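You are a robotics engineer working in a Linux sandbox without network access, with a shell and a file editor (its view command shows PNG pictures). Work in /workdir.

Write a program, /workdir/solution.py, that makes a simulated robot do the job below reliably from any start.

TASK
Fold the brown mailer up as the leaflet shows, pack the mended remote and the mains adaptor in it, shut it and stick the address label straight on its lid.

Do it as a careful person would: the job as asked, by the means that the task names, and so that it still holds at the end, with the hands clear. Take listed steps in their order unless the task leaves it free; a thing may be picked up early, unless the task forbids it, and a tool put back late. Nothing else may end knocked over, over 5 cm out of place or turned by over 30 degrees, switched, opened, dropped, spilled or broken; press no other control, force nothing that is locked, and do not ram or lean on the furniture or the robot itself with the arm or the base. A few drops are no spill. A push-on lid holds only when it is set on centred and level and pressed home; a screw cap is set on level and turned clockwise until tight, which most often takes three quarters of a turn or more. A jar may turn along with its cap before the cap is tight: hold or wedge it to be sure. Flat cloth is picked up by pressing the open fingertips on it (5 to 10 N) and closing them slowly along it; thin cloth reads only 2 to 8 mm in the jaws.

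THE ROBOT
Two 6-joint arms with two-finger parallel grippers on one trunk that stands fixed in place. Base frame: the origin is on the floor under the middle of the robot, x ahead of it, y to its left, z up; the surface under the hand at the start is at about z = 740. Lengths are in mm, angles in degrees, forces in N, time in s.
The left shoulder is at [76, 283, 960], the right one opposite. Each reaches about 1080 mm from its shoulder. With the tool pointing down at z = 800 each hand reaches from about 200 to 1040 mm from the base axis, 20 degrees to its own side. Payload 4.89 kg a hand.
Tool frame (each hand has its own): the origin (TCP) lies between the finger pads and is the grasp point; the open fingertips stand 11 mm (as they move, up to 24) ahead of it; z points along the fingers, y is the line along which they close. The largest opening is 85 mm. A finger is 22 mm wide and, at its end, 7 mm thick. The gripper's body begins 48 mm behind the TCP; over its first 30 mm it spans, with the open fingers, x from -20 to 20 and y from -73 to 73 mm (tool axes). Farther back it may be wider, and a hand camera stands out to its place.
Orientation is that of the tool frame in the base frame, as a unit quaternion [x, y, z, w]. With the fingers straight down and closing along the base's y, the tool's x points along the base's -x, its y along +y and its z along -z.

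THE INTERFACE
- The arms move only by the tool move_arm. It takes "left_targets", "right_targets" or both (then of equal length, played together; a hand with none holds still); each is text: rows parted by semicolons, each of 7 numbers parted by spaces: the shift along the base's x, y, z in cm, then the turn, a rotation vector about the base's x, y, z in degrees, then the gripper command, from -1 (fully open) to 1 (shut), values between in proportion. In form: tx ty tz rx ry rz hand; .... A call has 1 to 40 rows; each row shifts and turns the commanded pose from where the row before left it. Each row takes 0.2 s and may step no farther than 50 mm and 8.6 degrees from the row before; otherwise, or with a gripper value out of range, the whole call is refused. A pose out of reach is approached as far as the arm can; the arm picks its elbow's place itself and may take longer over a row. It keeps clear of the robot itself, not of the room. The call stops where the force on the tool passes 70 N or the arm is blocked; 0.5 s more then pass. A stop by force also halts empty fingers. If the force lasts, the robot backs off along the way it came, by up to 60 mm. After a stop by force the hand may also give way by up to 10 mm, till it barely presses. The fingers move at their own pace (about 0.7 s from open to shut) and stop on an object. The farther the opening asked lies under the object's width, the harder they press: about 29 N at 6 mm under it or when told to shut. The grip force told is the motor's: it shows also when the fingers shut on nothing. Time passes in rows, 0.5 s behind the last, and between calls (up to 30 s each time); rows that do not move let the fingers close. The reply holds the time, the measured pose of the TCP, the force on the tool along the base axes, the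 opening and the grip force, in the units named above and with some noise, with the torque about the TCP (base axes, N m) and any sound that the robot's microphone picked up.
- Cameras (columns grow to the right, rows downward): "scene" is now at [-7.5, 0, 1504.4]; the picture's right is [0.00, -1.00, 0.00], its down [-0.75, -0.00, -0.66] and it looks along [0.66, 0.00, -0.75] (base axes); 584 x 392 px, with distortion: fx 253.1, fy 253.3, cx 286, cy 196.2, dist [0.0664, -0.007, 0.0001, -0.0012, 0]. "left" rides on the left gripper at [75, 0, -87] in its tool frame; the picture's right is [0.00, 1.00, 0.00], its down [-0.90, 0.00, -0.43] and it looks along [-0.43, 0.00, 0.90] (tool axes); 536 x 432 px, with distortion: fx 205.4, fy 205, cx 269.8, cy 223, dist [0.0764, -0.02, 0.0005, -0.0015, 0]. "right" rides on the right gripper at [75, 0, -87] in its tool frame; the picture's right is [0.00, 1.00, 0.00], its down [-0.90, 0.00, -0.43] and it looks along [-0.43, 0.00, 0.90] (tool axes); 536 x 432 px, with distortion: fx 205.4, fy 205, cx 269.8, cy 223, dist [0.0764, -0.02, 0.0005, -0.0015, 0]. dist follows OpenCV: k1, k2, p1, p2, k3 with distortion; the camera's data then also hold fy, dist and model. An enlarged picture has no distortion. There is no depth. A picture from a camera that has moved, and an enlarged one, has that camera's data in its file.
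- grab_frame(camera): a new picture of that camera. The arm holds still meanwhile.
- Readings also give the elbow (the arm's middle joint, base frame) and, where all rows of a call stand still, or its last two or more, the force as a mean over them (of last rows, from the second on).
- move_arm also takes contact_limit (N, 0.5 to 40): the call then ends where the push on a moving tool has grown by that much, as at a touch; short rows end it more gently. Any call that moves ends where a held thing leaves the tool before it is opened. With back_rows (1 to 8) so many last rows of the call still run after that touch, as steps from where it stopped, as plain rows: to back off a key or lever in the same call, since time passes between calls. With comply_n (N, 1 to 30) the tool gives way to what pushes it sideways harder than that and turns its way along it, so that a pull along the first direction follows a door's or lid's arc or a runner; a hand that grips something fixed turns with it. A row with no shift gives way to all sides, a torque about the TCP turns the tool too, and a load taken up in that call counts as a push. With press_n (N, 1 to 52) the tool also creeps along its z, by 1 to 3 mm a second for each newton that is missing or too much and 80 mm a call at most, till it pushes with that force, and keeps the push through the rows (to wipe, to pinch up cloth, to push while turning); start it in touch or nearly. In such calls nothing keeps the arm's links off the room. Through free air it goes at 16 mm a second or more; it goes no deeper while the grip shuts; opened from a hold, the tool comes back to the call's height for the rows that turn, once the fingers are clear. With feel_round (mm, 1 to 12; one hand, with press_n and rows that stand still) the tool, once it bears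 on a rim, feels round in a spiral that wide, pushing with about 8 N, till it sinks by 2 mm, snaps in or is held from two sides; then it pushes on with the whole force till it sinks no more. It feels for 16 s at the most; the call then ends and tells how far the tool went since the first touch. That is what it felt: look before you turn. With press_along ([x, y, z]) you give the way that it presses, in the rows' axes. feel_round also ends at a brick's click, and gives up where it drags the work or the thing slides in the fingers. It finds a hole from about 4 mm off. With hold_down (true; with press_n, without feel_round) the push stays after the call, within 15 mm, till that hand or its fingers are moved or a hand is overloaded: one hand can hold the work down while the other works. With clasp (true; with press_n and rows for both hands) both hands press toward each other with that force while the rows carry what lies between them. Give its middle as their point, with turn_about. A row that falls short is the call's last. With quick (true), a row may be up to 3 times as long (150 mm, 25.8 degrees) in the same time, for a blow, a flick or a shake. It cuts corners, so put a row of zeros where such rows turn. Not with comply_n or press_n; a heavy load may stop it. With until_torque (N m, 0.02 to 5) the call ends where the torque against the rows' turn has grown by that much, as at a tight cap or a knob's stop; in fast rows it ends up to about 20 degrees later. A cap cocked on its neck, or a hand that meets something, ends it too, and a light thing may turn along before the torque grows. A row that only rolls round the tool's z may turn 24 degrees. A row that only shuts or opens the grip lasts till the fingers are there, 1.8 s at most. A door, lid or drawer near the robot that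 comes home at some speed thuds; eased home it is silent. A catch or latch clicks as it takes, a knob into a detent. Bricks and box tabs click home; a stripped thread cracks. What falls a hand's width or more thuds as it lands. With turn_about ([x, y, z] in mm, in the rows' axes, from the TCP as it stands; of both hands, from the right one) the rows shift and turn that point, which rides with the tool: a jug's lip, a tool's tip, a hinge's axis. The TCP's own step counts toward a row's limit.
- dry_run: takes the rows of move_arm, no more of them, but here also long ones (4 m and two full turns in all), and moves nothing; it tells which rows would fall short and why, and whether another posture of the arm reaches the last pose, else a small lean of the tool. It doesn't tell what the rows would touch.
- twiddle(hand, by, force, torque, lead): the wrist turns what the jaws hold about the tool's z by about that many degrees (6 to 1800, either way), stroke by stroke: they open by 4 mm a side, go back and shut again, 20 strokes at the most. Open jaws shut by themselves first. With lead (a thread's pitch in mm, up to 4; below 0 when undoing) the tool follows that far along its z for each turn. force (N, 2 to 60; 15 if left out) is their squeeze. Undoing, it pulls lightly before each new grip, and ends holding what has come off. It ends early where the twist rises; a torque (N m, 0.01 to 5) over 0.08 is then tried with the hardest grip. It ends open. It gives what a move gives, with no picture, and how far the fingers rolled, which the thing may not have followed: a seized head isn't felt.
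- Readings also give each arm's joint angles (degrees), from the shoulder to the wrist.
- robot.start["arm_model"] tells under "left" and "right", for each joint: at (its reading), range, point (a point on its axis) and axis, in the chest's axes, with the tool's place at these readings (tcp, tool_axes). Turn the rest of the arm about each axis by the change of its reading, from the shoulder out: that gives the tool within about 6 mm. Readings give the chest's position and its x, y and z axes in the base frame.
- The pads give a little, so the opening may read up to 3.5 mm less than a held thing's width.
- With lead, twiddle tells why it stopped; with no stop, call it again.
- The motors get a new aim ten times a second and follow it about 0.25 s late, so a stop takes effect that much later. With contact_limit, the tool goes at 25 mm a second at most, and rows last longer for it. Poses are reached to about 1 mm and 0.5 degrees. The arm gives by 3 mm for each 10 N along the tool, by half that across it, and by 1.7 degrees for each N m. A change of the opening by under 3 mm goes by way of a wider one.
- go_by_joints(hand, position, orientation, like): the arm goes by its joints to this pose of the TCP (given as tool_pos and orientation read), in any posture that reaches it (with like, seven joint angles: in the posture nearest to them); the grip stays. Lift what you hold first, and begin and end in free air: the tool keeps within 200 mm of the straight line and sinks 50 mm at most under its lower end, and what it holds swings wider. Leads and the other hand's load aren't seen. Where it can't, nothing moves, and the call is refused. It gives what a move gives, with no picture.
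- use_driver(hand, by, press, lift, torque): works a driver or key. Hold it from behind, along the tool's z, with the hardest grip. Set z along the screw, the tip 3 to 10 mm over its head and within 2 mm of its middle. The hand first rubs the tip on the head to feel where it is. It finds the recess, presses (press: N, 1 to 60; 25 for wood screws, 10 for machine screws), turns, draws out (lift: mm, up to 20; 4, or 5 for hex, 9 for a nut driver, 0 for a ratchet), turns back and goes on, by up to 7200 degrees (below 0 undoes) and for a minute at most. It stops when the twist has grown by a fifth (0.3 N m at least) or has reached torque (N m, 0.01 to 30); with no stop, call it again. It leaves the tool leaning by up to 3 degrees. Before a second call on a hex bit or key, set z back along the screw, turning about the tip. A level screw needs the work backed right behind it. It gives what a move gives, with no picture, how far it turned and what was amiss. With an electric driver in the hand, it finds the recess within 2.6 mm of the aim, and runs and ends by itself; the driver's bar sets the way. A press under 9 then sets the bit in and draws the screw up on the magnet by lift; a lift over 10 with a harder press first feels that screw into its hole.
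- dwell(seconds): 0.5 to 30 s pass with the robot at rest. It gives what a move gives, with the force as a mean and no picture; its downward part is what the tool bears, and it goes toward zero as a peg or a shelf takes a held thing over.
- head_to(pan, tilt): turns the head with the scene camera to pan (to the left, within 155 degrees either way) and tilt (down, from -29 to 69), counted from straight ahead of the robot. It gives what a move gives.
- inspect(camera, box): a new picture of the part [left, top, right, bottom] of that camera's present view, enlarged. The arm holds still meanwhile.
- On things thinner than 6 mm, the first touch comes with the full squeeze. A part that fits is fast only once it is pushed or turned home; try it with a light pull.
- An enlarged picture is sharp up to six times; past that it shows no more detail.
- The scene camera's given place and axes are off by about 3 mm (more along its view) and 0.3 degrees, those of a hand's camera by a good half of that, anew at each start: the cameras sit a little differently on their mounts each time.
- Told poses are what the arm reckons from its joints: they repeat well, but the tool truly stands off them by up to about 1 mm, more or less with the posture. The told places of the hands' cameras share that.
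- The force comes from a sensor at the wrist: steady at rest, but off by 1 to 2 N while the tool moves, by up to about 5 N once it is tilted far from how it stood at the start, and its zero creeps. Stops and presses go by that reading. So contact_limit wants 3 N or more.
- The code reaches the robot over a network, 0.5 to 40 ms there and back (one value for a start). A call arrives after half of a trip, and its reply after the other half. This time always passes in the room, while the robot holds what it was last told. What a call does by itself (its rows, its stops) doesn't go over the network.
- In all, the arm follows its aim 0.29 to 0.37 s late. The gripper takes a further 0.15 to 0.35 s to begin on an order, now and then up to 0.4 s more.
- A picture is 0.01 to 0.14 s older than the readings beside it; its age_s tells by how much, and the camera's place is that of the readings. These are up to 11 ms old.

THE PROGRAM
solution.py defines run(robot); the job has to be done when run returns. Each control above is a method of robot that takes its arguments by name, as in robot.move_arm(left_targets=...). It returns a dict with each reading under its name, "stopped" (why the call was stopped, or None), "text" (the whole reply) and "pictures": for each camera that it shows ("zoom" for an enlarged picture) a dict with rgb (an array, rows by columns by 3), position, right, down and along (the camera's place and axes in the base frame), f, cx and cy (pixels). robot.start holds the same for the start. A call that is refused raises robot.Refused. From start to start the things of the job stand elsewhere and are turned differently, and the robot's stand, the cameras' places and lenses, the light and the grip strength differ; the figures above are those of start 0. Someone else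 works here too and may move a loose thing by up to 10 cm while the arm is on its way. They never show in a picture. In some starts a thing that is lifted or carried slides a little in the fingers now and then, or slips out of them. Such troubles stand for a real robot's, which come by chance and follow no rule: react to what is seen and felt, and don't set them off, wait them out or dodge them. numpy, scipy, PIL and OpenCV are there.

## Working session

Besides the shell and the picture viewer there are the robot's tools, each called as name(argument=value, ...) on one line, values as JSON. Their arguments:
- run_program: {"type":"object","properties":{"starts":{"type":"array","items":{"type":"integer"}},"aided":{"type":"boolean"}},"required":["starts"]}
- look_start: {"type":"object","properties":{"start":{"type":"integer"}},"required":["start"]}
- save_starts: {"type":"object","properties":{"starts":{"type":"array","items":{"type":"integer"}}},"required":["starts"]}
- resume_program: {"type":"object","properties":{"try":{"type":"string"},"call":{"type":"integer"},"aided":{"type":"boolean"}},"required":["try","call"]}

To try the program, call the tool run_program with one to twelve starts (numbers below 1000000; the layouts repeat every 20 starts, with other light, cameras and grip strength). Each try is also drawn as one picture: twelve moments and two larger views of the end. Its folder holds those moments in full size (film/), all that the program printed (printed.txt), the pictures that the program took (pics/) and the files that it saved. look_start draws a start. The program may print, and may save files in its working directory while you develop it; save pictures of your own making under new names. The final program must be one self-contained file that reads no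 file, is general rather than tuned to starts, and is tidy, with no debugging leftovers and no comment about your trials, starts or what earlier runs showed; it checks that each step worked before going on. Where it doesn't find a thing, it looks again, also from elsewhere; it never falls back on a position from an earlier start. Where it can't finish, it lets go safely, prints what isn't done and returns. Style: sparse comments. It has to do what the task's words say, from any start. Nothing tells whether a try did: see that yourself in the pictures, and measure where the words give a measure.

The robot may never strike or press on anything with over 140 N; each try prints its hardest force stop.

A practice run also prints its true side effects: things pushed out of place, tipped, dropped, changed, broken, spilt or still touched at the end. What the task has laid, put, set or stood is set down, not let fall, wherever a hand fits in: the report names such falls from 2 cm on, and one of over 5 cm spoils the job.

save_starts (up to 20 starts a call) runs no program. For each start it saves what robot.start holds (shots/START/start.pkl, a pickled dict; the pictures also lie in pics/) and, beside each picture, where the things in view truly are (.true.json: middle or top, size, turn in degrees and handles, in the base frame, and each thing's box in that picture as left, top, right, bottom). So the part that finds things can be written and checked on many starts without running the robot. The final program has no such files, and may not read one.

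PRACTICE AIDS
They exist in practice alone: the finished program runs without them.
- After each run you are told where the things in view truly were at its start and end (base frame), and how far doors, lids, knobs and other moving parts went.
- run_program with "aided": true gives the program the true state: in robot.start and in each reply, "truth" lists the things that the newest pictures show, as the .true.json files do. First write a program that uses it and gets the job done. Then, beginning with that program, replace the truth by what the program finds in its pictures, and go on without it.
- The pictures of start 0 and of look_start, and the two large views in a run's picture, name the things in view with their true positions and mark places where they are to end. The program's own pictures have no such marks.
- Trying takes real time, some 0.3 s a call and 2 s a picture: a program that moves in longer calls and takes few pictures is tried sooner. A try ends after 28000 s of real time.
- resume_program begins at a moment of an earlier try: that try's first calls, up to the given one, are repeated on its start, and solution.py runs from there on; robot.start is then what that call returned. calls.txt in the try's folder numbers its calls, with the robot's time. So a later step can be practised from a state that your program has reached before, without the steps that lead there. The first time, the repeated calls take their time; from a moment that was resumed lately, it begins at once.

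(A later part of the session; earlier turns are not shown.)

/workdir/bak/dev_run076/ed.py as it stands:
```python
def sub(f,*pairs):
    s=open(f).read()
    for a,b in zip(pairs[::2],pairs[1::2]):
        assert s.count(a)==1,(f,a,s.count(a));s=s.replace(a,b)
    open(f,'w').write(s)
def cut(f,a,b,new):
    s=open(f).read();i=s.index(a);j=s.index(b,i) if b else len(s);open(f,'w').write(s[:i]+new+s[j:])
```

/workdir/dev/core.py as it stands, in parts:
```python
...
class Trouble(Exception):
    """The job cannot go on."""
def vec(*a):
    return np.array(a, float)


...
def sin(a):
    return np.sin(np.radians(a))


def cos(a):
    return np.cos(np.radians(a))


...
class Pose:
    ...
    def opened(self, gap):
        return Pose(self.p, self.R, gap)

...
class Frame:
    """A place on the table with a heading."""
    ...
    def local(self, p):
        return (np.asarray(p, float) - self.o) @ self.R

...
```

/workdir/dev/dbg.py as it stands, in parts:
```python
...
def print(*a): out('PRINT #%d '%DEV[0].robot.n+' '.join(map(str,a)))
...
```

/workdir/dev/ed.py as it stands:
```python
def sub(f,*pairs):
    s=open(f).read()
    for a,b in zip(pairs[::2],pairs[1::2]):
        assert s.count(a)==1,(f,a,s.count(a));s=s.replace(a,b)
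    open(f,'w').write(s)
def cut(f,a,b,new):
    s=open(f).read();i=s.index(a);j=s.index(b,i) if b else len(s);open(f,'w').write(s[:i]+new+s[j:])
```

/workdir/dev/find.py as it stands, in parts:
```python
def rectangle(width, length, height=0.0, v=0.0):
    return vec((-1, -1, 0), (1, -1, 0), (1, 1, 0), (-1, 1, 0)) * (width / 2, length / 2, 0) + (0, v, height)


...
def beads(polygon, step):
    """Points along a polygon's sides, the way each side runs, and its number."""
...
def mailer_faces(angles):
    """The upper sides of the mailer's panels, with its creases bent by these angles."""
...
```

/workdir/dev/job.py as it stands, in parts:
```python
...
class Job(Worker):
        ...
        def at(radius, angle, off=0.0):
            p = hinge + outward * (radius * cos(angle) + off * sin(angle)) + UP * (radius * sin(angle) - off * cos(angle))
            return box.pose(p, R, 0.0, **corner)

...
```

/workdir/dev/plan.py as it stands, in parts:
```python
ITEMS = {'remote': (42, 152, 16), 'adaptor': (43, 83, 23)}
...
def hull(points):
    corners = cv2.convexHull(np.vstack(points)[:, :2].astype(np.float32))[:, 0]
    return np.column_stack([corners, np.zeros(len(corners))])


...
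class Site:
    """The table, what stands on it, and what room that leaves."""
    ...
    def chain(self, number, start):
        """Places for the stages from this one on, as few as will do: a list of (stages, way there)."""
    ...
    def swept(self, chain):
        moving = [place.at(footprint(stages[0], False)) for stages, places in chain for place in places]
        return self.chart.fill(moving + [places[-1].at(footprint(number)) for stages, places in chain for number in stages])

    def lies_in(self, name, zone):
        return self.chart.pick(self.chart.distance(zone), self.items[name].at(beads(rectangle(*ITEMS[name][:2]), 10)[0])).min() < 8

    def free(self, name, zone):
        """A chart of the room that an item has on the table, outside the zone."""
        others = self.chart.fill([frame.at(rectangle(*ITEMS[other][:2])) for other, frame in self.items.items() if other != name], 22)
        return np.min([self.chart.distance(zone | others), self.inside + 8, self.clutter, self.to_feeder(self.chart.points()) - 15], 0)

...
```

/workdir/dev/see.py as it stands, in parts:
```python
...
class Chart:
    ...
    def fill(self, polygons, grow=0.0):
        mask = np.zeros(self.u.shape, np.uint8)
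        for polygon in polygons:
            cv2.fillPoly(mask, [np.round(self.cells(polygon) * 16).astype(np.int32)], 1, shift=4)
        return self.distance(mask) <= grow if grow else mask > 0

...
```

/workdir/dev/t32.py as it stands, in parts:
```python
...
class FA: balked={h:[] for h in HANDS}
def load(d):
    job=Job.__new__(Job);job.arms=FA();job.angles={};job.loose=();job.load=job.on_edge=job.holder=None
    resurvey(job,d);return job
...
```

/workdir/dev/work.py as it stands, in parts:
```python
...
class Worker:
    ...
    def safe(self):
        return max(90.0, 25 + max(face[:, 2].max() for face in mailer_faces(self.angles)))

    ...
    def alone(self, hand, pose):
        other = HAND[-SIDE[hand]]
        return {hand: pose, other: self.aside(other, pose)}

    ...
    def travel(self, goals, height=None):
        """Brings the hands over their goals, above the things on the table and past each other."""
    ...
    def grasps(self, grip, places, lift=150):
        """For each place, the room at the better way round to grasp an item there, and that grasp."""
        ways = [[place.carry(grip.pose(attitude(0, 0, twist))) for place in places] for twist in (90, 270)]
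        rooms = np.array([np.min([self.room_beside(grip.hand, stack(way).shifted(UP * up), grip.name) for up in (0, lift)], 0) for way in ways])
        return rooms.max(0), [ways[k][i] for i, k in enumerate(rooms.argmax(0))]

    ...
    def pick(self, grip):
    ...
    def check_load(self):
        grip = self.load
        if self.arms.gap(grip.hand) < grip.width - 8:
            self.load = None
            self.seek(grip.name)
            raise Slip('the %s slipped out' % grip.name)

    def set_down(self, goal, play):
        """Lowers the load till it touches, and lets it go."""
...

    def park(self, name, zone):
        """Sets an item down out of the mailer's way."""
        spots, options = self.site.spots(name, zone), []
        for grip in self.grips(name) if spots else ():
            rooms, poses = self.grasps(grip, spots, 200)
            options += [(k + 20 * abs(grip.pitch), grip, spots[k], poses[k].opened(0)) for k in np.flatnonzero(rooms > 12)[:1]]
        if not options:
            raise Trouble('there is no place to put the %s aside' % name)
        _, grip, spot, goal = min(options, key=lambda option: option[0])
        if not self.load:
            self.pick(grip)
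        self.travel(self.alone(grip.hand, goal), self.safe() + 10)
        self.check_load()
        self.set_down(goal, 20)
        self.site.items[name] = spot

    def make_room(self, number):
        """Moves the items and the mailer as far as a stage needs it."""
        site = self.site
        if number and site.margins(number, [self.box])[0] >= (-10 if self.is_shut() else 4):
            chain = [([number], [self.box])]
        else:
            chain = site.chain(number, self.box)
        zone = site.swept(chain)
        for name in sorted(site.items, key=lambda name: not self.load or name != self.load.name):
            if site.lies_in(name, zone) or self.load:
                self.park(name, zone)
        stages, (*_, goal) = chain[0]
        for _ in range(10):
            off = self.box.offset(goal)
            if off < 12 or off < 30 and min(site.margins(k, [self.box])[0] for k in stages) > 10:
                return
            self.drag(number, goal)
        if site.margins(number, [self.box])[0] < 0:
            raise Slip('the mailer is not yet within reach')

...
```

View /workdir/pics/m.jpg

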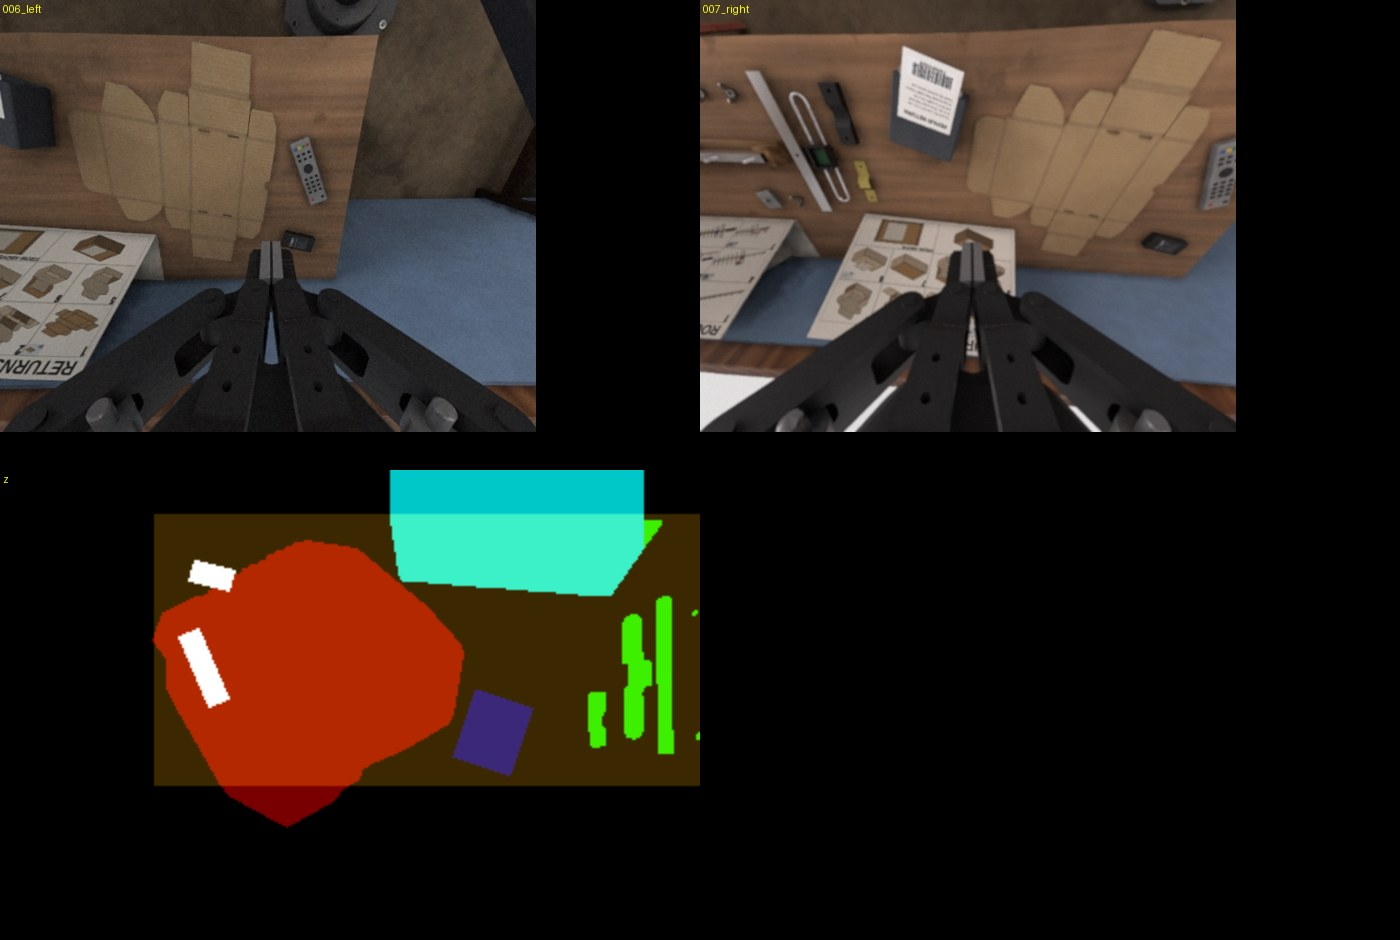

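```bash
cd /workdir/dev; sed -n 188,300p core.py; grep -n -i "stop" dbg.py | cut -c1-200; grep -i -H "STOP" ../runs/0[67]*/printed.txt | grep -i "force\|70" | cut -c1-260 | tail -20
```

```text
class Arms:
    def __init__(self, robot):
        self.robot = robot
        self.reply, self.clicks, self.pinned = robot.start, 0, None
        self.aim, self.balked = {h: self.pose(h) for h in HANDS}, {h: [] for h in HANDS}

    def pose(self, hand):
        R = Rotation.from_quat(self.reply[hand + '_orientation']).as_matrix()
        return Pose(self.reply[hand + '_tool_pos'], R, self.gap(hand))

    def gap(self, hand):
        return min(85.0, self.reply[hand + '_finger_gap'])

    def tip(self, hand):
        now = self.pose(hand)
        return now.p + now.R[:, 2] * tip_reach(now.gap)

    def force(self, hand):
        return vec(*self.reply[hand + '_wrist_force'])

    def shapes(self):
        return np.vstack([balls(h, self.pose(h))[0] for h in HANDS])

    def sync(self, hand):
        self.aim[hand] = self.pose(hand).opened(self.aim[hand].gap)

    def spread(self, paths, step):
        poses = {h: [self.aim[h]] for h in paths}
        for i in range(max(map(len, paths.values()))):
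            legs = {h: np.array([(*e.p, *leans(h, e), e.gap) for e in (poses[h][-1], p[min(i, len(p) - 1)])]) for h, p in paths.items()}
            n = math.ceil(max(max(np.linalg.norm((b - a)[:3]) / step, (math.hypot(*(b - a)[3:5]) + abs(b - a)[5]) / min(8.4, 2.5 + step / 2), 1)
                              for a, b in legs.values()) - 1e-6)
            for h, (a, b) in legs.items():
                poses[h] += [Pose(x[:3], attitude(*x[3:6]), x[6]) for x in np.linspace(a, b, n + 1)[1:]]
        return poses

    def can(self, paths):
        """Whether the robot itself finds the paths within its reach."""
        poses = {h: [p[k] for k in np.linspace(0, len(p) - 1, min(len(p), 41), dtype=int)] for h, p in self.spread(paths, 40.0).items()}
        return 'fall short' not in self.robot.dry_run(**targets(poses))['text']

    def _play(self, paths, step, options):
        poses = self.spread(paths, step)
        for k in range(0, max(map(len, poses.values())) - 1, 40):
            self.reply = self.robot.move_arm(**targets({h: p[k:k + 41] for h, p in poses.items()}), **options)
            self.clicks += self.reply.get('heard', '').count('click')
            stopped = self.reply['stopped'] or ' '.join('%s %s' % item for item in self.reply.items() if 'out of reach' in item[0])
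            if stopped:
                row = re.search(r'row (\d+)', stopped)
                done = k + (int(row.group(1)) if row else 1)
                for h, p in poses.items():
                    self.aim[h] = self.pose(h).opened(p[done].gap)
                return stopped, {h: p[done:] for h, p in poses.items()}
        self.aim.update({h: p[-1] for h, p in poses.items()})
        return None, None

    def move(self, paths, step=40.0, **options):
        """Plays lists of poses, one list a hand, in step with each other. Returns why it stopped, if it did."""
        paths = {h: p if isinstance(p, list) else [p] for h, p in paths.items()}
        jolts = 0
        for _ in range(5):
            hand, newtons = self.pinned or (None, 0)
            if hand and hand not in paths and self.force(hand)[2] < newtons / 2:
                self.sync(hand)
                self.pin(hand, newtons)
            stopped, paths = self._play(paths, step, options)
            jolted = bool(stopped) and '(%s hand): the force on the tool passed' % hand in stopped
            jolts += jolted
            if not (jolted and jolts == 1 or stopped and 'left the tool' in stopped):
                break
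        if stopped and 'passed its limit' in stopped:
            raise Slip('a hand ran into something')
        if stopped and re.search('out of reach|blocked', stopped):
            for h in paths:
                self.balked[h] += [balls(h, self.pose(h))[0][WRIST, :3]] * (h + ' hand' in stopped)
            raise Balk('an arm could not get there')
        return stopped

    def settle(self, hand, goal, step=40.0):
        """Feels its way through free air to a pose and takes out what error is left."""
        if self.move({hand: goal}, step, contact_limit=7):
            raise Slip('something is in the way of the %s hand' % hand)
        if np.linalg.norm(self.pose(hand).p - goal.p) > 0.9:
            self.sync(hand)
            self.move({hand: goal})

    def touch(self, hand, goal, limit=4.0):
        return self.move({hand: goal}, 2.0, contact_limit=limit) is not None

    def pin(self, hand, newtons):
        """Keeps a hand pressing down while the other one works. The press is taken up again if a jolt ends it."""
        self.pinned = None
        self.move({hand: [self.aim[hand]] * 4}, press_n=newtons, press_along=[0.0, 0.0, -1.0], hold_down=True)
        now, self.pinned = self.pose(hand), (hand, newtons)
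        self.aim[hand] = Pose(now.p - 0.15 * newtons * (UP + now.R[:, 2] * now.R[2, 2]), self.aim[hand].R, self.aim[hand].gap)

    def grip(self, hand, gap):
        self.aim[hand] = self.aim[hand].opened(gap)
        self.move({hand: [self.aim[hand]] * 2})

    def wait(self, seconds):
        self.reply = self.robot.dwell(seconds=seconds)
        self.clicks += self.reply.get('heard', '').count('click')
48:            if r.get('stopped'): o+=' STOP '+r['stopped'][11:70]
50:            if r.get('stopped') and 'left the tool' not in r['stopped'] and 'touch' not in where(): out('  !STOP #%d %s %s'%(s.n,where(),r['stopped'][:110]))
```

```bash
cd /workdir; grep -H "!STOP" runs/0[5-8]*/printed.txt | grep -i "passed" | cut -c1-230 | tail -20
```

```text
(no output)
```

```bash
cd /workdir; grep -H "!STOP" runs/*/printed.txt | grep -v "push on\|contact\|touch" | cut -c1-250 | tail -24; grep -H "!STOP" runs/0[6-8]*/printed.txt | cut -c1-250 | tail -14
```

```text
(no output)
```

```bash
cd /workdir; ls runs | tail -60 | tr '\n' ' '; ls runs/078*/ | head -20; grep -rH "STOP" runs/07[5-8]*/ --include=*.txt --include=*.log | grep -i "passed" | cut -c1-260 | tail -20; sed -n 30,60p dev/dbg.py | cut -c1-200
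```

```text
068_start55 068_start59 069_start13 070_start43 070_start46 070_start48 070_start49 070_start50 070_start51 070_start53 070_start63 070_start69 070_start72 071_start43 071_start49 072_start49 073_start49 074_start43 075_start43 076_start80 076_start81 076_start83 076_start84 076_start85 076_start86 076_start89 076_start90 076_start92 076_start93 076_start94 076_start98 077_start81 079_start200 079_start201 079_start202 079_start203 079_start204 079_start207 079_start209 079_start211 079_start212 079_start213 079_start215 079_start218 080_start201 081_start201 082_start201 083_start201 084_start205 084_start206 084_start208 084_start210 084_start214 084_start216 084_start217 084_start219 084_start220 084_start221 084_start223 084_start233 runs/076_start81/detail.txt:#192 t373 drag/drag/slide l[-208.9 14.8 5.2] F[0 -2 5] g0.0 r[128.5 -7.3 5.] F[0 -2 4] g0.0 box[-3. 0.1]-2.9 STOP row 2 (left hand): the force on the tool passed its limit a 
runs/076_start81/detail.txt:** !STOP #192 drag/drag/slide stopped in row 2 (left hand): the force on the tool passed its limit at 70 N (the readings are from after the 
runs/076_start89/log.txt: !STOP #272 raise_front/fold_over stopped in row 5 (right hand): the force on the tool passed its limit at 70 N (the readings are from after the
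runs/076_start89/detail.txt:#272 t512 raise_front/fold_over l[-36. -129.6 8.4] F[0 1 1] g0.0 r[38.5 19.9 6.6] F[2 -1 4] g0.0 box[-0.9 1.5]-0.5 bW=81 fW=16 STOP row 5 (right hand): the force on the tool passed its limit 
runs/076_start89/detail.txt:** !STOP #272 raise_front/fold_over stopped in row 5 (right hand): the force on the tool passed its limit at 70 N (the readings are from after the
runs/076_start98/log.txt: !STOP #73 drag/drag/slide stopped in row 2 (left hand): the force on the tool passed its limit at 70 N (the readings are from after the 
runs/076_start98/log.txt: !STOP #95 drag/drag/slide stopped in row 3 (left hand): the force on the tool passed its limit at 70 N (the readings are from after the 
runs/076_start98/detail.txt:#73 t130 drag/drag/slide l[-98.7 -52.1 5.1] F[1 -2 5] g0.0 r[153.9 40.6 5.5] F[2 1 3] g0.0 box[24.1 -6.3]+17.4 STOP row 2 (left hand): the force on the tool passed its limit a 
runs/076_start98/detail.txt:** !STOP #73 drag/drag/slide stopped in row 2 (left hand): the force on the tool passed its limit at 70 N (the readings are from after the 
runs/076_start98/detail.txt:#95 t179 drag/drag/slide l[-192.1 -34. 2.9] F[1 -2 3] g0.0 r[24.7 -96.6 2.7] F[1 1 1] g0.0 box[8.6 -4.]+4.5 STOP row 3 (left hand): the force on the tool passed its limit a 
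runs/076_start98/detail.txt:** !STOP #95 drag/drag/slide stopped in row 3 (left hand): the force on the tool passed its limit at 70 N (the readings are from after the 
runs/077_start81/log.txt: !STOP #87 test/trial stopped in row 2 (left hand): the force on the tool passed its limit at 70 N (the readings are from after the 
runs/077_start81/log.txt: !STOP #109 test/trial stopped in row 2 (left hand): the force on the tool passed its limit at 70 N (the readings are from after the 
runs/077_start81/log.txt: !STOP #180 test/trial stopped in row 2 (left hand): the force on the tool passed its limit at 70 N (the readings are from after the 
runs/077_start81/detail.txt:#87 t139 test/trial l[-212. 4.1 3.5] F[-2 -1 5] g0.0 r[127.7 3.5 3.3] F[-2 -1 3] g0.0 box[-3.1 2.5]+0.0 STOP row 2 (left hand): the force on the tool passed its limit a 
runs/077_start81/detail.txt:** !STOP #87 test/trial stopped in row 2 (left hand): the force on the tool passed its limit at 70 N (the readings are from after the 
runs/077_start81/detail.txt:#109 t159 test/trial l[-229.9 12.5 5.5] F[0 0 2] g0.0 r[107.3 7.5 5.8] F[-2 0 3] g0.0 box[-19.7 7.8]-1.0 STOP row 2 (left hand): the force on the tool passed its limit a 
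runs/077_start81/detail.txt:** !STOP #109 test/trial stopped in row 2 (left hand): the force on the tool passed its limit at 70 N (the readings are from after the 
runs/077_start81/detail.txt:#180 t226 test/trial l[-200.4 -0.1 3.] F[-1 -1 4] g29.2 r[135.7 1.1 2.9] F[1 -1 4] g28.8 box[1.4 0.1]+0.0 STOP row 2 (left hand): the force on the tool passed its limit a 
runs/077_start81/detail.txt:** !STOP #180 test/trial stopped in row 2 (left hand): the force on the tool passed its limit at 70 N (the readings are from after the 
        def g(**kw):
            r=f(**kw);s.n+=1;s.see(r);job=DEV[0]
            if k=='dry_run' and 'fall short' in r['text']: out('  dry #%d %s %s'%(s.n,where(),re.sub(r'(, \d+)+','',r['text'])[:110]),'detail.txt')
            if k=='dry_run' or 'time_s' not in r: return r
            s.t=r['time_s'];o='#%d t%.0f %s'%(s.n,s.t,where())
            b=job.box or HERE
            for h in HANDS:
                if h+'_targets' in kw or job.holder and job.holder[0]==h:
                    R=Rotation.from_quat(r[h+'_orientation']).as_matrix();gap=min(85,r[h+'_finger_gap'])
                    o+=' %s%s F%s g%.1f'%(h[0],b.local(r[h+'_tool_pos']+R[:,2]*tip_reach(gap)),np.round(vec(*r[h+'_wrist_force'])@b.R).astype(int),gap)
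            if thing('box'): o+=' box'+err(b,'box')
            for q,v in sorted(ANG.items()):
                if abs(v-SEEN.get(q,0))>1.4: o+=' %s=%.0f'%(q,v);SEEN[q]=v
            if job.load and FULL[job.load.name] in TRUTH:
                h=job.load.hand;R=Rotation.from_quat(r[h+'_orientation']).as_matrix();t=TRUTH[FULL[job.load.name]]
                o+=' load%s tilt%s'%((vec(*t['centre'])-r[h+'_tool_pos'])@R,t['tilt'])
            if 'label' in where(9) and FULL['label'] in TRUTH:
                t=TRUTH[FULL['label']];o+=' lab%s%+.0f/%s z%s'%(b.local(t['centre']),wrap(t['yaw']-b.yaw),t['tilt'],t['foot_top_z'])
            if r.get('stopped'): o+=' STOP '+r['stopped'][11:70]
            out(o+' '+r.get('heard',''),'detail.txt')
            if r.get('stopped') and 'left the tool' not in r['stopped'] and 'touch' not in where(): out('  !STOP #%d %s %s'%(s.n,where(),r['stopped'][:110]))
            if 'thud' in r.get('heard',''): out('  !HEARD #%d %s %s'%(s.n,where(),r['heard']))
            for q in r:
                if 'short' in q or 'reach' in q: out('  !#%d %s %s: %s'%(s.n,where(),q[:50],str(r[q])[:100]))
            return r
        return g
KEYS={'front':'fW','back':'bW','lid':'Lid','flap':'T'}
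for s_,n_ in((-1,'L'),(1,'R')): KEYS.update({('wing',s_):n_+'Lidw',('wall',s_):n_+'oW',('inner',s_):n_+'iW'})
SUBST=True;T0=time.time()
class Dev(Job):
    def look(s,hands=HANDS):ls: cannot access 'runs/078*/': No such file or directory
```

```bash
cd /workdir/dev; python3 - <<'E'
from ed import *
cut('work.py',"    def park(self, name, zone):","    def make_room(self, number):",'''    def berth(self, grips, zone):
        """The best grip, place and pose in which to set an item down outside the zone, or None."""
        spots, options = self.site.spots(grips[0].name, zone), []
        for grip in grips if spots else ():
            rooms, poses = self.grasps(grip, spots, 200)
            options += [(k + 20 * abs(grip.pitch), grip, spots[k], poses[k].opened(0)) for k in np.flatnonzero(rooms > 12)[:1]]
        return min(options, key=lambda option: option[0])[1:] if options else None

    def park(self, name, zone, oust=True):
        """Sets an item down out of the mailer's way, if need be where the other one lay. Returns whether there was a place."""
        site, grips = self.site, self.grips(name)
        berth = self.berth(grips, zone)
        for other in set(site.items) - {name} if oust and not (berth or self.load) else ():
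            place = site.items.pop(other)
            wanted, site.items[other] = self.berth(grips, zone), place
            if wanted and self.park(other, zone | site.chart.fill([wanted[1].at(rectangle(*ITEMS[name][:2]))], 30), False):
                berth = self.berth(grips, zone)
        if not berth:
            return False
        grip, spot, goal = berth
        if not self.load:
            self.pick(grip)
        self.travel(self.alone(grip.hand, goal), self.safe() + 10)
        self.check_load()
        self.set_down(goal, 20)
        site.items[name] = spot
        return True

    def clear(self, chain):
        """Takes the items out of the way of all the stages to come or, failing that, of the next ones."""
        site, (stages, way) = self.site, chain[0]
        zones = [site.swept(part) for part in (chain, chain[:1], [(stages[:1], way)])]
        for name in sorted(site.items, key=lambda name: not self.load or name != self.load.name):
            if not any(not (self.load or site.lies_in(name, zone)) or self.park(name, zone) for zone in zones):
                raise Trouble('there is no place to put the %s aside' % name)

''')
sub('work.py','''        zone = site.swept(chain)
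        for name in sorted(site.items, key=lambda name: not self.load or name != self.load.name):
            if site.lies_in(name, zone) or self.load:
                self.park(name, zone)
''','''        self.clear(chain)
''')
E
cat > t33.py <<'E'
from t32 import *
import os
def survey(d):
    f='/workdir/dev/sv_%s.pkl'%d
    if os.path.exists(f):
        t,box,label,items,tall,clutter=pickle.load(open(f,'rb'))
        job=Job.__new__(Job);job.arms=FA();job.angles={};job.loose=();job.load=job.on_edge=job.holder=None
        job.site=s=Site(Frame(*t),FA.balked);job.box=Frame(*box);s.label=Frame(*label);s.items={n:Frame(*v) for n,v in items.items()};s.tall,s.clutter=tall,clutter
        return job
    job=load(d);s=job.site;q=lambda f:(*f.o,f.yaw)
    pickle.dump((q(s.table),q(job.box),q(s.label),{n:q(v) for n,v in s.items.items()},s.tall,s.clutter),open(f,'wb'));return job
def plan(job,chain):
    site=job.site;ev=[]
    job.pick=lambda g:ev.append('%s/%s%d'%(g.name[0],g.hand[0],g.pitch));job.travel=job.check_load=job.set_down=job.alone=lambda *a:None
    job.nudge=lambda *a:ev.append('nudge')
    def park(name,zone,oust=True):
        r=Job.park(job,name,zone,oust);ev.append((str(site.table.local(site.items[name].o)[:2]) if r else 'NO-'+name[0])+'*'*(not oust));return r
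    job.park=park
    try: job.clear(chain)
    except Trouble as e: ev.append('TROUBLE %s'%e)
    return ' '.join(ev)
if __name__=='__main__':
  for d in sys.argv[1:]:
    t0=time.time();job=survey(d);chain=job.site.chain(0,job.box)
    print(d,[list(st) for st,w in chain],plan(job,chain),'%.0fs'%(time.time()-t0),flush=True)
E
time python3 t33.py 084_start217
```

```text
084_start217 [[0, 1, 2, 3], [4, 5], [6]] a/l0 [45. 75.]* r/l0 [ 90. 465.] 35s
real	0m35.638s
user	0m33.003s
sys	0m3.411s
```

```bash
cd /workdir/dev; cat > t34.py <<'E'
from t33 import *
rng=np.random.default_rng(1)
for d in sys.argv[1:]:
    t0=time.time()
    try: job=survey(d)
    except Exception as e: print(d,'survey',repr(e));continue
    site=job.site;chain=site.chain(0,job.box);items=dict(site.items)
    flat=site.chart.fill([job.box.at(hull(mailer_faces({})))]);res=[plan(job,chain)]
    for k in range(3):
        site.items=dict(items);name=['remote','adaptor','adaptor'][k];free=site.free(name,flat)
        for _ in range(200):
            a=rng.uniform(0,360);r=rng.uniform(40,100);f=Frame(*items[name].o+vec(cos(a),sin(a),0)*r,items[name].yaw)
            if site.chart.pick(free,f.at(beads(rectangle(*ITEMS[name][:2]),20)[0])).min()>9: site.items[name]=f;break
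        res.append(plan(job,chain))
    print(d,[len(st) for st,w in chain],' | '.join(res),'%.0fs'%(time.time()-t0),flush=True)
E
D=$(cd ../runs; ls -d 084* 079*); A=$(echo $D | tr ' ' '\n' | awk 'NR%2'); B=$(echo $D | tr ' ' '\n' | awk 'NR%2==0'); export OMP_NUM_THREADS=1 OPENBLAS_NUM_THREADS=1; (nohup python3 t34.py $A > m1.log 2>&1 &); (nohup python3 t34.py $B > m2.log 2>&1 &)
cat > t35.py <<'E'
import sys,difflib
def seq(s):
    L=[l.split() for l in open('/workdir/runs/084_start%s/calls.txt'%s)];o=[];t=0
    for l in L:
        o.append((l[3],round(float(l[1])-t,1),int(l[0]),float(l[1])));t=float(l[1])
    return o
def seg(s):
    # the stretches between pictures
    o=[];cur=[]
    for k,d,n,t in seq(s):
        if k=='grab_frame':
            if cur: o.append(cur);cur=[]
        elif k!='dry_run': cur.append((k[0],d,n))
    return o
for s in sys.argv[1:]:
    print(s,' '.join('%d:%d'%(c[0][2],len(c)) for c in seg(s) if len(c)>8))
E
python3 t35.py 219 205 233 223 216 220 221 206 208 210 214
```

```text
219 25:10 47:9 60:19 88:20 117:9 127:17 152:9 162:15 186:9 196:17 223:9 233:19 269:16 292:9 309:9 320:57 397:56 523:9 534:10 547:13 568:15 585:14 603:31
205 47:9 60:19 87:15 110:9 120:17 145:9 155:16 180:9 190:17 217:9 227:19 262:16 285:9 302:9 313:57 380:9 391:49 527:9 538:10 551:13 572:15 589:15 609:31
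233 25:9 47:10 61:15 93:15 125:16 149:9 159:18 184:9 210:19 245:16 268:9 285:9 296:56 362:9 373:53 435:9 514:9 525:10 538:14 560:15 577:16 601:31
223 25:10 56:10 72:20 100:17 134:14 156:9 166:16 198:17 247:18 282:17 306:9 323:9 334:50 404:53 466:9 545:9 556:9 568:14 590:15 607:16 631:31
216 25:10 47:9 60:19 87:19 114:16 147:15 179:17 214:15 239:9 249:18 275:20 303:18 329:17 363:16 397:53 470:51 615:9 626:9 638:14 660:14 676:15 695:31
220 25:9 47:9 60:17 85:9 95:16 119:9 129:17 163:20 200:18 235:19 272:50 342:52 434:9 481:9 492:10 505:14 527:14 543:15 562:31
221 25:10 47:10 61:13 82:19 109:19 136:17 161:9 171:15 203:16 228:9 238:18 274:19 309:15 332:9 343:53 405:9 422:9 433:47 489:9 568:9 579:10 592:13 613:15 630:15 650:31
206 25:10 69:10 83:19 110:13 140:17 174:17 208:17 244:18 270:9 280:17 305:9 316:50 375:9 392:9 403:52 553:9 565:13 586:15 603:15 622:31
208 24:10 46:9 59:19 86:18 112:16 136:19 172:15 195:9 205:17 240:16 275:18 310:15 332:9 359:50 419:9 430:51 562:10 575:14 597:14 613:15 632:31
210 26:9 46:9 59:19 87:17 121:16 145:9 155:17 190:16 216:9 226:19 262:16 285:9 312:57 379:9 390:49 509:9 520:10 533:14 555:16 573:15 592:31
214 25:10 48:9 61:19 88:19 115:13 145:16 169:9 179:16 204:9 214:19 252:19 288:17 312:9 329:9 340:58 408:9 419:57 555:10 568:14 590:15 607:14 625:31
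```

```bash
cd /workdir/dev; cat >> t35.py <<'E'
print()
for idx,nm in ((0,'wingR'),(1,'wingL'),(2,'flap'),(3,'back'),(4,'front')):
    print(nm)
    for s in sys.argv[1:]:
        S=seg(s);k=next(i for i,c in enumerate(S) if len(c)>40);P=[c for c in S[:k] if len(c)>12 and any(x[0]=='d' and x[1]>5.5 for x in c)]
        print('  ',s,' '.join(('%.1f'%d if k=='m' else 'd') for k,d,n in P[idx]))
E
python3 t35.py 219 205 233 223 216 220 221 206 208 210 214 | tail -n +13; cat m1.log m2.log
```

```text
wingR
   219 4.7 0.8 1.7 0.9 1.3 0.9 0.8 3.5 1.9 2.0 4.7 d 2.6 1.5 2.0 4.9 d
   205 4.8 0.9 1.8 1.7 1.3 0.9 0.8 3.5 1.8 1.1 4.6 d 2.7 1.5 1.0 4.5 d
   233 4.6 0.8 1.7 0.8 1.2 3.4 1.8 1.8 4.6 d 2.6 1.4 1.0 3.9 d
   223 4.6 1.9 0.8 1.2 3.4 2.0 1.9 4.6 d 2.6 1.5 1.0 3.4 d
   216 4.7 1.9 0.8 1.3 0.9 3.5 2.0 2.0 4.7 d 2.6 1.6 1.0 5.6 d
   220 4.5 1.0 1.6 0.8 1.3 0.8 3.4 1.8 1.8 5.5 d 2.6 1.4 1.9 3.4 d
   221 4.6 1.9 0.8 1.2 0.8 3.4 1.9 1.0 5.5 d 2.6 1.4 1.9 4.7 d
   206 5.5 0.8 1.6 0.9 1.2 0.8 0.8 3.4 1.9 1.0 4.6 d 2.6 1.5 1.0 3.9 d
   208 4.6 1.7 0.9 1.2 0.8 3.4 1.8 1.9 4.6 d 2.6 1.4 1.2 4.6 d
   210 4.6 0.8 1.8 0.8 1.3 0.8 3.5 1.8 1.2 5.5 d 2.7 1.4 1.2 5.7 d
   214 4.6 0.8 1.8 1.0 1.2 0.8 3.5 1.8 1.0 5.5 d 2.6 1.5 1.1 4.9 d
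wingL
   219 4.6 1.9 0.9 1.3 0.8 3.5 1.9 1.1 4.7 d 2.6 1.5 1.1 4.4 d
   205 4.6 0.9 1.8 0.8 1.3 0.8 3.5 1.8 1.1 5.5 d 2.7 1.4 1.1 4.2 d
   233 4.5 0.8 1.8 0.8 1.2 0.8 3.4 1.8 1.8 4.6 d 2.6 1.4 1.1 3.9 d
   223 4.6 0.9 1.9 0.8 1.2 0.8 3.5 1.8 1.9 4.6 d 2.6 1.5 1.2 3.2 d
   216 4.7 0.9 2.0 0.9 1.2 0.9 0.9 3.5 1.9 2.0 4.7 d 2.7 1.5 1.1 4.3 d
   220 4.5 1.7 1.9 0.8 1.2 0.8 0.8 3.4 1.8 1.0 4.6 d 2.6 1.4 1.2 3.4 d
   221 5.4 0.8 1.9 0.8 1.3 0.8 3.4 1.8 1.0 4.7 d 2.6 1.5 1.0 4.5 d
   206 4.7 0.8 1.9 0.8 1.2 0.9 0.8 3.4 1.8 1.9 4.6 d 2.7 1.4 1.2 4.3 d
   208 4.6 0.9 1.6 0.9 1.2 0.8 0.8 3.4 1.8 1.0 5.5 d 2.6 1.4 1.9 4.4 d
   210 4.7 0.8 1.8 0.9 1.2 0.8 0.9 3.4 2.1 1.9 4.6 d 2.6 1.5 1.9 4.5 d
   214 4.7 0.9 1.7 0.9 1.2 0.8 3.4 2.8 1.1 4.6 d 2.7 1.4 1.9 4.5 d
flap
   219 5.5 1.9 0.9 1.4 0.9 1.1 1.3 3.4 1.9 0.9 4.7 d 3.3 1.5 2.2 6.3 d
   205 5.4 0.9 1.9 0.9 1.4 1.1 0.8 3.5 1.8 0.8 4.7 d 3.3 1.4 2.1 6.3 d
   233 4.5 1.8 0.8 1.4 1.0 0.8 0.8 0.8 3.4 1.7 0.8 4.6 d 3.2 1.4 1.0 2.8 d
   223 4.6 0.8 1.8 0.8 1.4 0.9 0.8 3.4 2.0 0.8 4.6 d 3.2 1.4 1.1 2.5 d
   216 5.5 2.0 0.9 1.5 0.9 3.5 1.9 0.9 4.7 d 3.3 1.5 1.3 7.0 d
   220 4.5 0.8 2.0 0.8 1.4 1.0 0.8 0.8 1.0 1.2 3.4 1.8 0.9 4.6 d 3.2 1.4 1.4 2.3 d
   221 5.3 2.1 0.8 1.4 1.0 0.8 1.0 1.3 3.4 1.8 0.8 4.6 d 3.2 1.4 2.1 7.4 d
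   206 4.5 1.8 1.9 0.8 1.4 1.0 0.8 3.5 1.8 0.8 4.7 d 3.2 1.4 1.4 6.9 d
   208 5.3 0.8 1.9 0.8 1.4 0.8 3.5 1.8 0.8 4.6 d 3.2 1.5 2.0 5.4 d
   210 5.4 0.8 1.8 0.9 1.5 1.0 3.5 1.9 0.8 4.6 d 3.2 1.5 2.1 6.3 d
   214 4.5 0.8 1.9 0.8 1.4 0.8 0.8 1.1 1.2 3.4 1.8 0.9 4.6 d 3.4 1.4 1.2 7.1 d
back
   219 4.7 0.9 1.9 4.2 d 8.7 3.9 d 8.7 3.9 d 3.5 d 2.6 1.6 1.5 1.7 2.9 d
   205 4.6 1.7 1.7 4.2 d 8.7 3.9 d 8.7 3.8 d 3.5 d 2.5 1.4 1.5 1.6 2.5 d
   233 4.6 0.7 1.6 4.2 d 8.7 3.7 d 8.6 3.8 d 3.4 d 1.6 1.4 1.4 1.6 2.6 d
   223 5.5 1.8 4.2 d 8.6 3.8 d 8.7 3.8 d 3.4 d 2.0 1.4 1.5 1.6 2.6 d
   216 4.6 1.9 4.3 d 8.7 3.9 d 8.7 3.9 d 3.5 d 2.4 1.5 1.5 1.7 2.7 d
   220 4.6 1.6 4.2 d 8.7 3.8 d 8.7 3.8 d 3.4 d 2.5 1.4 1.4 1.6 1.4 d
   221 4.6 0.8 1.6 4.3 d 8.6 3.9 d 8.6 3.8 d 3.4 d 2.5 1.4 1.5 1.6 2.8 d
   206 4.5 1.7 4.2 d 8.8 3.8 d 8.7 3.8 d 3.4 d 2.5 1.4 1.4 1.7 1.8 d
   208 4.6 1.6 4.2 d 8.6 3.8 d 8.7 3.8 d 3.4 d 2.0 2.3 1.4 1.8 3.7 d
   210 4.6 0.9 1.6 4.3 d 8.7 3.8 d 8.7 3.8 d 3.5 d 1.6 1.5 1.4 1.7 2.8 d
   214 4.6 0.9 1.6 4.2 d 8.7 3.8 d 9.1 3.9 d 3.4 d 2.5 1.5 1.4 1.6 2.8 d
front
   219 4.5 1.0 1.8 0.8 1.5 0.9 3.5 1.9 1.6 4.7 d 2.7 1.5 1.7 2.8 d
   205 4.5 0.9 1.8 0.8 1.5 0.8 3.5 1.8 1.7 4.6 d 2.7 1.4 1.7 2.6 d
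   233 4.5 0.7 1.8 0.8 1.3 0.8 3.4 1.8 1.6 4.6 d 2.6 1.4 1.6 2.4 d
   223 4.4 0.9 1.8 0.8 1.5 0.8 0.8 3.4 1.9 1.6 4.6 d 2.6 1.5 1.6 2.6 d
   216 4.6 2.1 0.9 1.7 0.9 0.8 3.5 1.9 1.7 4.7 d 2.7 1.5 1.7 3.3 d
   220 4.4 0.8 2.0 0.8 1.4 0.8 0.9 3.4 1.8 2.4 4.8 1.4 0.8 d 2.6 1.5 1.6 3.4 d
   221 4.6 1.7 0.8 1.4 0.8 3.5 1.8 1.6 4.6 d 2.6 1.4 1.6 2.7 d
   206 4.5 0.8 2.0 0.8 1.5 0.8 0.8 3.4 1.8 1.7 4.6 d 2.6 1.5 1.6 3.0 d
   208 4.4 0.8 1.7 0.8 1.5 3.4 1.8 1.6 4.6 d 2.6 1.5 1.6 2.6 d
   210 4.6 1.7 0.9 1.4 3.5 1.8 1.7 1.4 1.4 4.1 d 2.6 1.5 1.6 2.7 d
   214 4.5 0.8 1.7 0.8 1.4 0.9 0.8 3.4 1.8 1.7 4.6 d 2.6 1.5 1.6 2.6 d
```

```bash
cd /workdir/dev; cat > t36.py <<'E'
import sys
a=sys.argv[1:];sys.argv=['x'];from t35 import *
f=lambda c:' '.join(('%.1f'%d if k=='m' else 'd') for k,d,n in c)
for s in a:
    S=seg(s);k=[i for i,c in enumerate(S) if len(c)>40]
    print(s,'slides',' | '.join(f(c[2:]) for c in S[:k[0]] if len(c)>12 and not any(x[0]=='d' and x[1]>5.5 for x in c)))
for j in (0,1):
  for s in a:
    S=seg(s);k=[i for i,c in enumerate(S) if len(c)>40];print(s,'side',f(S[k[j]]))
for s in a:
    S=seg(s);print(s,'lid',f([c for c in S if any(x[0]=='d' and x[1]>6.5 for x in c)][-1]))
E
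python3 t36.py 219 221 206 208 214; cat m1.log m2.log
```

```text
wingR
wingL
flap
back
front
219 slides 0.9 1.1 1.1 0.8 1.7 1.7 1.6 1.7 1.7 1.7 1.7 1.6 1.7 1.4 1.3 2.3 d | 3.8 0.9 1.1 1.1 0.8 1.5 1.5 1.5 1.4 1.5 1.5 1.5 1.4 1.7 1.3 1.3 4.1 d
221 slides 4.6 1.0 1.1 0.8 3.2 3.2 3.0 1.3 1.0 1.9 d | 3.8 1.0 1.1 0.8 1.6 1.4 1.5 1.4 1.4 1.4 1.4 1.6 1.5 1.2 1.2 2.2 d | 0.8 1.0 1.1 0.8 1.4 1.4 1.4 1.5 1.4 1.4 1.4 1.4 1.4 1.3 1.2 2.2 d | 3.8 0.8 1.0 1.1 0.8 1.2 1.4 1.5 1.5 1.4 1.4 1.2 1.2 2.2 d
206 slides 3.8 0.8 1.0 1.0 0.9 1.6 1.6 1.7 1.7 1.6 1.6 1.6 1.6 1.3 1.2 2.0 d | 3.8 1.0 1.0 0.8 1.5 1.4 1.5 1.2 1.3 2.9 d
208 slides 3.8 1.1 1.0 0.8 2.6 2.6 2.6 2.6 2.8 1.7 1.0 1.1 1.0 1.2 1.2 2.0 d | 1.0 1.0 0.8 1.4 1.4 1.4 1.4 1.5 1.4 1.4 1.4 1.4 1.4 1.2 2.0 d | 1.0 1.0 0.8 1.2 1.4 1.2 1.2 1.4 1.2 0.9 1.2 1.0 2.0 d | 3.8 1.0 1.0 0.8 1.2 1.2 1.2 1.2 1.3 1.2 1.2 1.2 1.2 1.2 1.2 2.0 d
214 slides 0.8 1.9 1.0 0.8 1.4 1.5 1.4 1.4 1.4 1.5 1.2 1.2 1.3 1.2 1.1 2.2 d | 0.8 1.0 1.0 0.9 1.2 1.2 1.2 1.3 1.2 1.2 1.4 1.4 1.2 1.2 1.2 2.3 d | 1.0 1.1 0.8 1.2 1.3 1.2 1.2 1.2 1.3 2.0 d
219 side 5.9 2.6 0.8 2.1 6.3 d 2.5 1.4 1.1 0.9 3.5 3.5 0.9 1.9 6.3 d 2.5 1.4 1.1 3.8 3.7 0.9 1.8 0.8 1.3 1.0 3.5 1.9 0.8 7.3 2.7 3.5 7.3 1.8 2.0 0.8 1.9 1.7 1.5 1.1 1.5 1.5 1.4 1.3 1.3 1.3 1.3 1.2 1.3 2.1 1.0 1.5 1.9 1.5 1.7 4.3 d
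221 side 5.2 2.5 0.8 1.6 6.3 d 2.4 1.7 1.0 0.8 4.0 3.5 2.1 6.2 d 2.5 1.4 1.0 3.1 3.7 1.8 0.8 1.2 3.5 1.8 1.0 7.2 2.6 3.4 7.2 1.1 1.8 1.0 1.6 1.8 1.0 1.5 1.4 1.4 1.2 1.2 1.3 1.2 1.2 1.2 2.1 1.0 1.2 1.8 1.4 1.7 5.0 d
206 side 5.8 2.5 0.9 1.8 6.2 d 2.4 1.9 1.0 0.8 4.1 3.5 2.0 6.3 d 2.4 1.8 1.1 3.6 3.7 1.9 0.8 1.4 3.4 1.8 1.0 7.2 2.7 3.4 7.2 2.1 1.4 1.8 0.9 1.0 1.5 0.8 1.4 1.1 1.4 1.4 1.4 2.1 1.0 1.5 1.8 1.4 1.7 3.8 d
208 side 5.2 2.5 0.8 2.0 6.2 d 2.5 1.4 1.0 0.8 3.4 3.5 1.7 6.2 d 2.4 1.4 1.0 3.0 3.6 0.8 1.7 0.8 1.3 0.8 0.8 3.4 1.8 1.0 7.2 2.6 3.4 7.2 1.8 1.0 1.6 1.0 1.4 1.0 1.5 1.4 1.4 2.5 1.2 1.5 2.4 1.4 1.6 4.2 d
214 side 5.2 2.5 0.8 2.0 6.3 d 2.4 1.8 1.9 0.8 3.5 3.5 2.0 6.3 d 2.4 1.4 1.0 3.7 3.7 0.8 1.8 0.8 1.2 0.8 3.5 1.8 0.8 7.3 2.6 3.4 6.7 1.6 1.7 1.0 1.7 1.4 1.5 1.0 1.4 1.4 1.5 1.2 1.2 1.2 1.2 1.3 1.2 2.1 1.4 2.7 1.0 1.4 2.4 1.5 1.6 5.1 d
219 side 6.0 2.5 0.9 1.8 6.3 d 2.5 1.5 1.0 0.9 3.5 3.6 1.8 6.3 d 2.5 1.7 1.1 3.7 3.7 1.9 0.8 1.3 3.5 1.9 1.9 7.3 2.6 3.5 6.7 1.1 1.7 1.6 0.9 1.7 1.5 1.2 1.5 1.5 1.4 1.6 1.3 1.3 1.2 1.3 1.3 2.8 1.5 2.1 1.0 1.5 2.5 1.6 1.6 4.0 d
221 side 6.0 2.5 1.8 6.3 d 2.4 1.4 1.1 0.8 4.0 3.5 0.8 1.9 6.2 d 2.5 2.2 1.0 3.1 3.6 1.9 0.8 1.2 3.5 1.8 1.6 7.3 2.6 3.4 6.6 1.6 1.1 1.6 1.0 2.0 1.0 1.4 1.4 1.5 2.6 1.1 1.2 2.4 1.5 1.6 3.1 d
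206 side 5.9 2.5 0.9 2.0 6.2 d 2.4 1.9 1.0 0.8 4.2 3.5 0.8 1.8 6.3 d 2.4 1.4 1.1 3.6 3.7 1.0 1.7 0.9 1.2 3.4 1.8 0.9 7.2 2.6 3.4 6.9 1.1 1.4 0.8 1.6 1.9 0.9 1.6 1.3 1.0 1.4 1.4 1.4 2.3 1.1 1.4 1.8 1.5 1.6 3.0 d
208 side 5.9 2.5 0.8 1.8 6.2 d 2.4 1.4 1.0 0.8 4.0 3.5 1.8 6.2 d 2.5 1.4 1.0 3.0 3.7 1.7 0.8 1.2 3.4 1.8 0.8 7.2 2.6 3.4 6.7 1.5 0.8 1.0 2.0 0.9 1.4 0.9 2.0 1.0 1.4 1.4 1.4 1.2 2.3 1.1 1.4 2.6 1.4 1.6 3.2 d
214 side 5.3 2.5 0.8 2.2 6.2 d 2.5 1.4 1.0 0.9 3.4 3.5 0.8 2.4 6.3 d 2.4 1.6 1.2 3.1 3.6 0.8 1.9 0.8 1.2 3.5 1.8 0.9 7.3 2.6 3.6 7.3 1.0 1.6 1.7 1.6 1.5 1.0 1.4 1.4 1.5 1.2 1.2 1.2 1.3 1.2 1.2 1.9 1.4 2.1 1.0 1.2 2.4 1.5 1.6 3.4 d
219 lid 3.0 3.2 10.0 2.2 3.7 2.8 1.5 d 1.5 1.4 0.9 3.8 d
221 lid 3.1 3.1 10.0 2.8 3.6 2.4 1.5 d 1.4 1.4 0.8 5.6 d
206 lid 3.1 3.1 10.0 2.8 3.6 2.5 1.4 d 1.4 1.4 0.9 4.7 d
208 lid 3.2 3.0 0.9 9.9 2.9 3.6 2.6 1.4 d 1.4 1.5 0.8 4.8 d
214 lid 3.0 3.1 0.9 10.0 2.2 3.6 2.7 1.5 d 1.4 1.5 0.8 3.6 d
```

```bash
cd /workdir/dev; sleep 240; cat m1.log m2.log | cut -c1-330
```

```text
079_start200 [7] a/l0 [ 90. 315.] | a/l0 [ 90. 300.] |  |  38s
079_start202 [4, 3] r/l0 [ 90. 465.] a/l0 [60. 60.] | r/l0 [ 90. 465.] a/l0 [60. 60.] | r/l0 [ 75. 465.] a/l0 [60. 60.] | r/l0 [ 90. 465.] a/l0 [60. 60.] 45s
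079_start204 [7] r/l0 [ 60. 180.] a/l0 [135. 330.] | r/l0 [ 60. 180.] a/l0 [135. 330.] | r/l0 [ 60. 180.] | r/l0 [ 60. 180.] 48s
079_start209 [2, 2, 2, 1] r/l0 [90. 90.] a/r0 [615.  75.] | r/r0 [615.  90.] a/l0 [ 60. 120.] | r/l0 [ 60. 105.] a/r0 [615.  75.] | r/l0 [ 60. 105.] a/r0 [615.  75.] 46s
079_start212 [2, 2, 2, 1] r/r0 [630. 105.] a/l0 [60. 60.] | r/r0 [630. 105.] a/l0 [60. 60.] | r/r0 [630. 105.] a/r0 [795. 120.] | r/r0 [630. 105.] a/l0 [60. 60.] 38s
079_start201 [3, 3, 1] r/l0 [ 60. 450.] a/r0 [720.  75.] | r/l0 [120. 465.] a/r0 [720.  75.] | r/l0 [ 60. 450.] a/r0 [720.  75.] | r/l0 [ 60. 450.] a/r0 [720.  75.] 42s
079_start203 [2, 2, 2, 1] r/r0 [585. 105.] a/r0 [795. 330.] | r/r0 [585. 105.] a/r0 [795. 330.] | r/r0 [585. 105.] a/r0 [705.  60.] | r/r0 [585. 105.] a/r0 [705.  60.] 38s
079_start207 [4, 2, 1] r/l0 [ 60. 105.] a/l0 [150. 435.] | r/l0 [ 60. 105.] a/l0 [150. 435.] | r/l0 [ 60. 105.] | r/l0 [ 60. 105.] a/l0 [ 75. 390.] 53s
079_start211 [4, 3] r/r0 [630.  75.] a/l0 [ 75. 465.] | r/r0 [630.  75.] a/l0 [ 75. 465.] | r/r0 [630.  75.] | r/r0 [630.  75.] a/l0 [ 75. 465.] 41s
079_start213 [2, 2, 2, 1] r/r0 [645.  60.] a/r0 [480. 420.] | r/r0 [645.  60.] a/r0 [480. 420.] | r/r0 [645.  60.] a/r0 [480. 420.] | r/r0 [645.  60.] a/r0 [480. 420.] 39s
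079_start218 [4, 2, 1] r/l0 [ 60. 105.] a/l0 [ 90. 465.] | r/l0 [ 60. 105.] a/l0 [ 90. 465.] | r/l0 [ 60. 105.] a/l0 [ 60. 450.] | r/l0 [ 60. 105.] a/l0 [ 60. 450.] 47s
```

```bash
cd /workdir/dev; cat x_both.py; tail -8 ../runs/079_start200/calls.txt; sed -n 410,418p ../runs/079_start200/calls.txt; cat ../runs/079_start200/printed.txt | cut -c1-200
```

```text
def test(robot):
    t=robot.start['time_s']
    if t<600:
        job=restore2(robot,'079_start201',283,{('wing',-1):96,('wing',1):96,'flap':53})
        out('grip %s %s'%(job.arms.reply['left_grip_force'],job.arms.reply['right_grip_force']))
        mv=job.arms.move
        def slow(paths,step=40.,**k):
            p=paths.get('right')
            if len(paths)==1 and isinstance(p,list) and len(p)>12 and step==10:
                for i in range(0,len(p),4):
                    r=mv({'right':p[i:i+4]},step,**k);now=job.arms.pose('right')
                    out('  aimerr %s rot %s T%s'%(job.box.R.T@(now.p-job.arms.aim['right'].p),rotvec(job.box.R.T@now.R@job.arms.aim['right'].R.T@job.box.R),vec(*job.arms.reply['right_ft_torque'])@job.box.R),'detail.txt')
                return r
            return mv(paths,step,**k)
        job.arms.move=slow
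        try: job.raise_back()
        except Slip as e: out('slip %s'%e)
    else:
        A={('wing',-1):96,('wing',1):96,'flap':53,'front':85,'back':85,'lid':-64}
        for s in(-1,1): A.update({('ear',s,-1):88,('ear',s,1):88,('wall',s):90,('top',s):90,('inner',s):90})
        job=restore2(robot,'079_start200',415,A);job.site.items['remote']=Frame(600,340,740,0)
        job.seek('remote');out('on edge %s'%job.on_edge);job.recover()
        job.attempt(*job.steps()[7])
460 873.3 s dry_run
461 877.6 s move_arm
462 878.6 s dwell
463 878.6 s grab_frame
464 879.8 s dry_run
465 882.3 s move_arm
466 883.3 s dwell
467 883.3 s grab_frame
410 798.3 s move_arm
411 800.0 s move_arm
412 800.1 s dry_run
413 803.4 s move_arm
414 804.4 s dwell
415 804.4 s grab_frame
416 806.0 s dry_run
417 807.6 s move_arm
418 808.6 s dwell
Trying again to pack the remote: the remote slipped out.
Stopped: the remote was not found again. Not done: pack the remote, pack the adaptor, shut the lid, stick the label on, press the label down.
```

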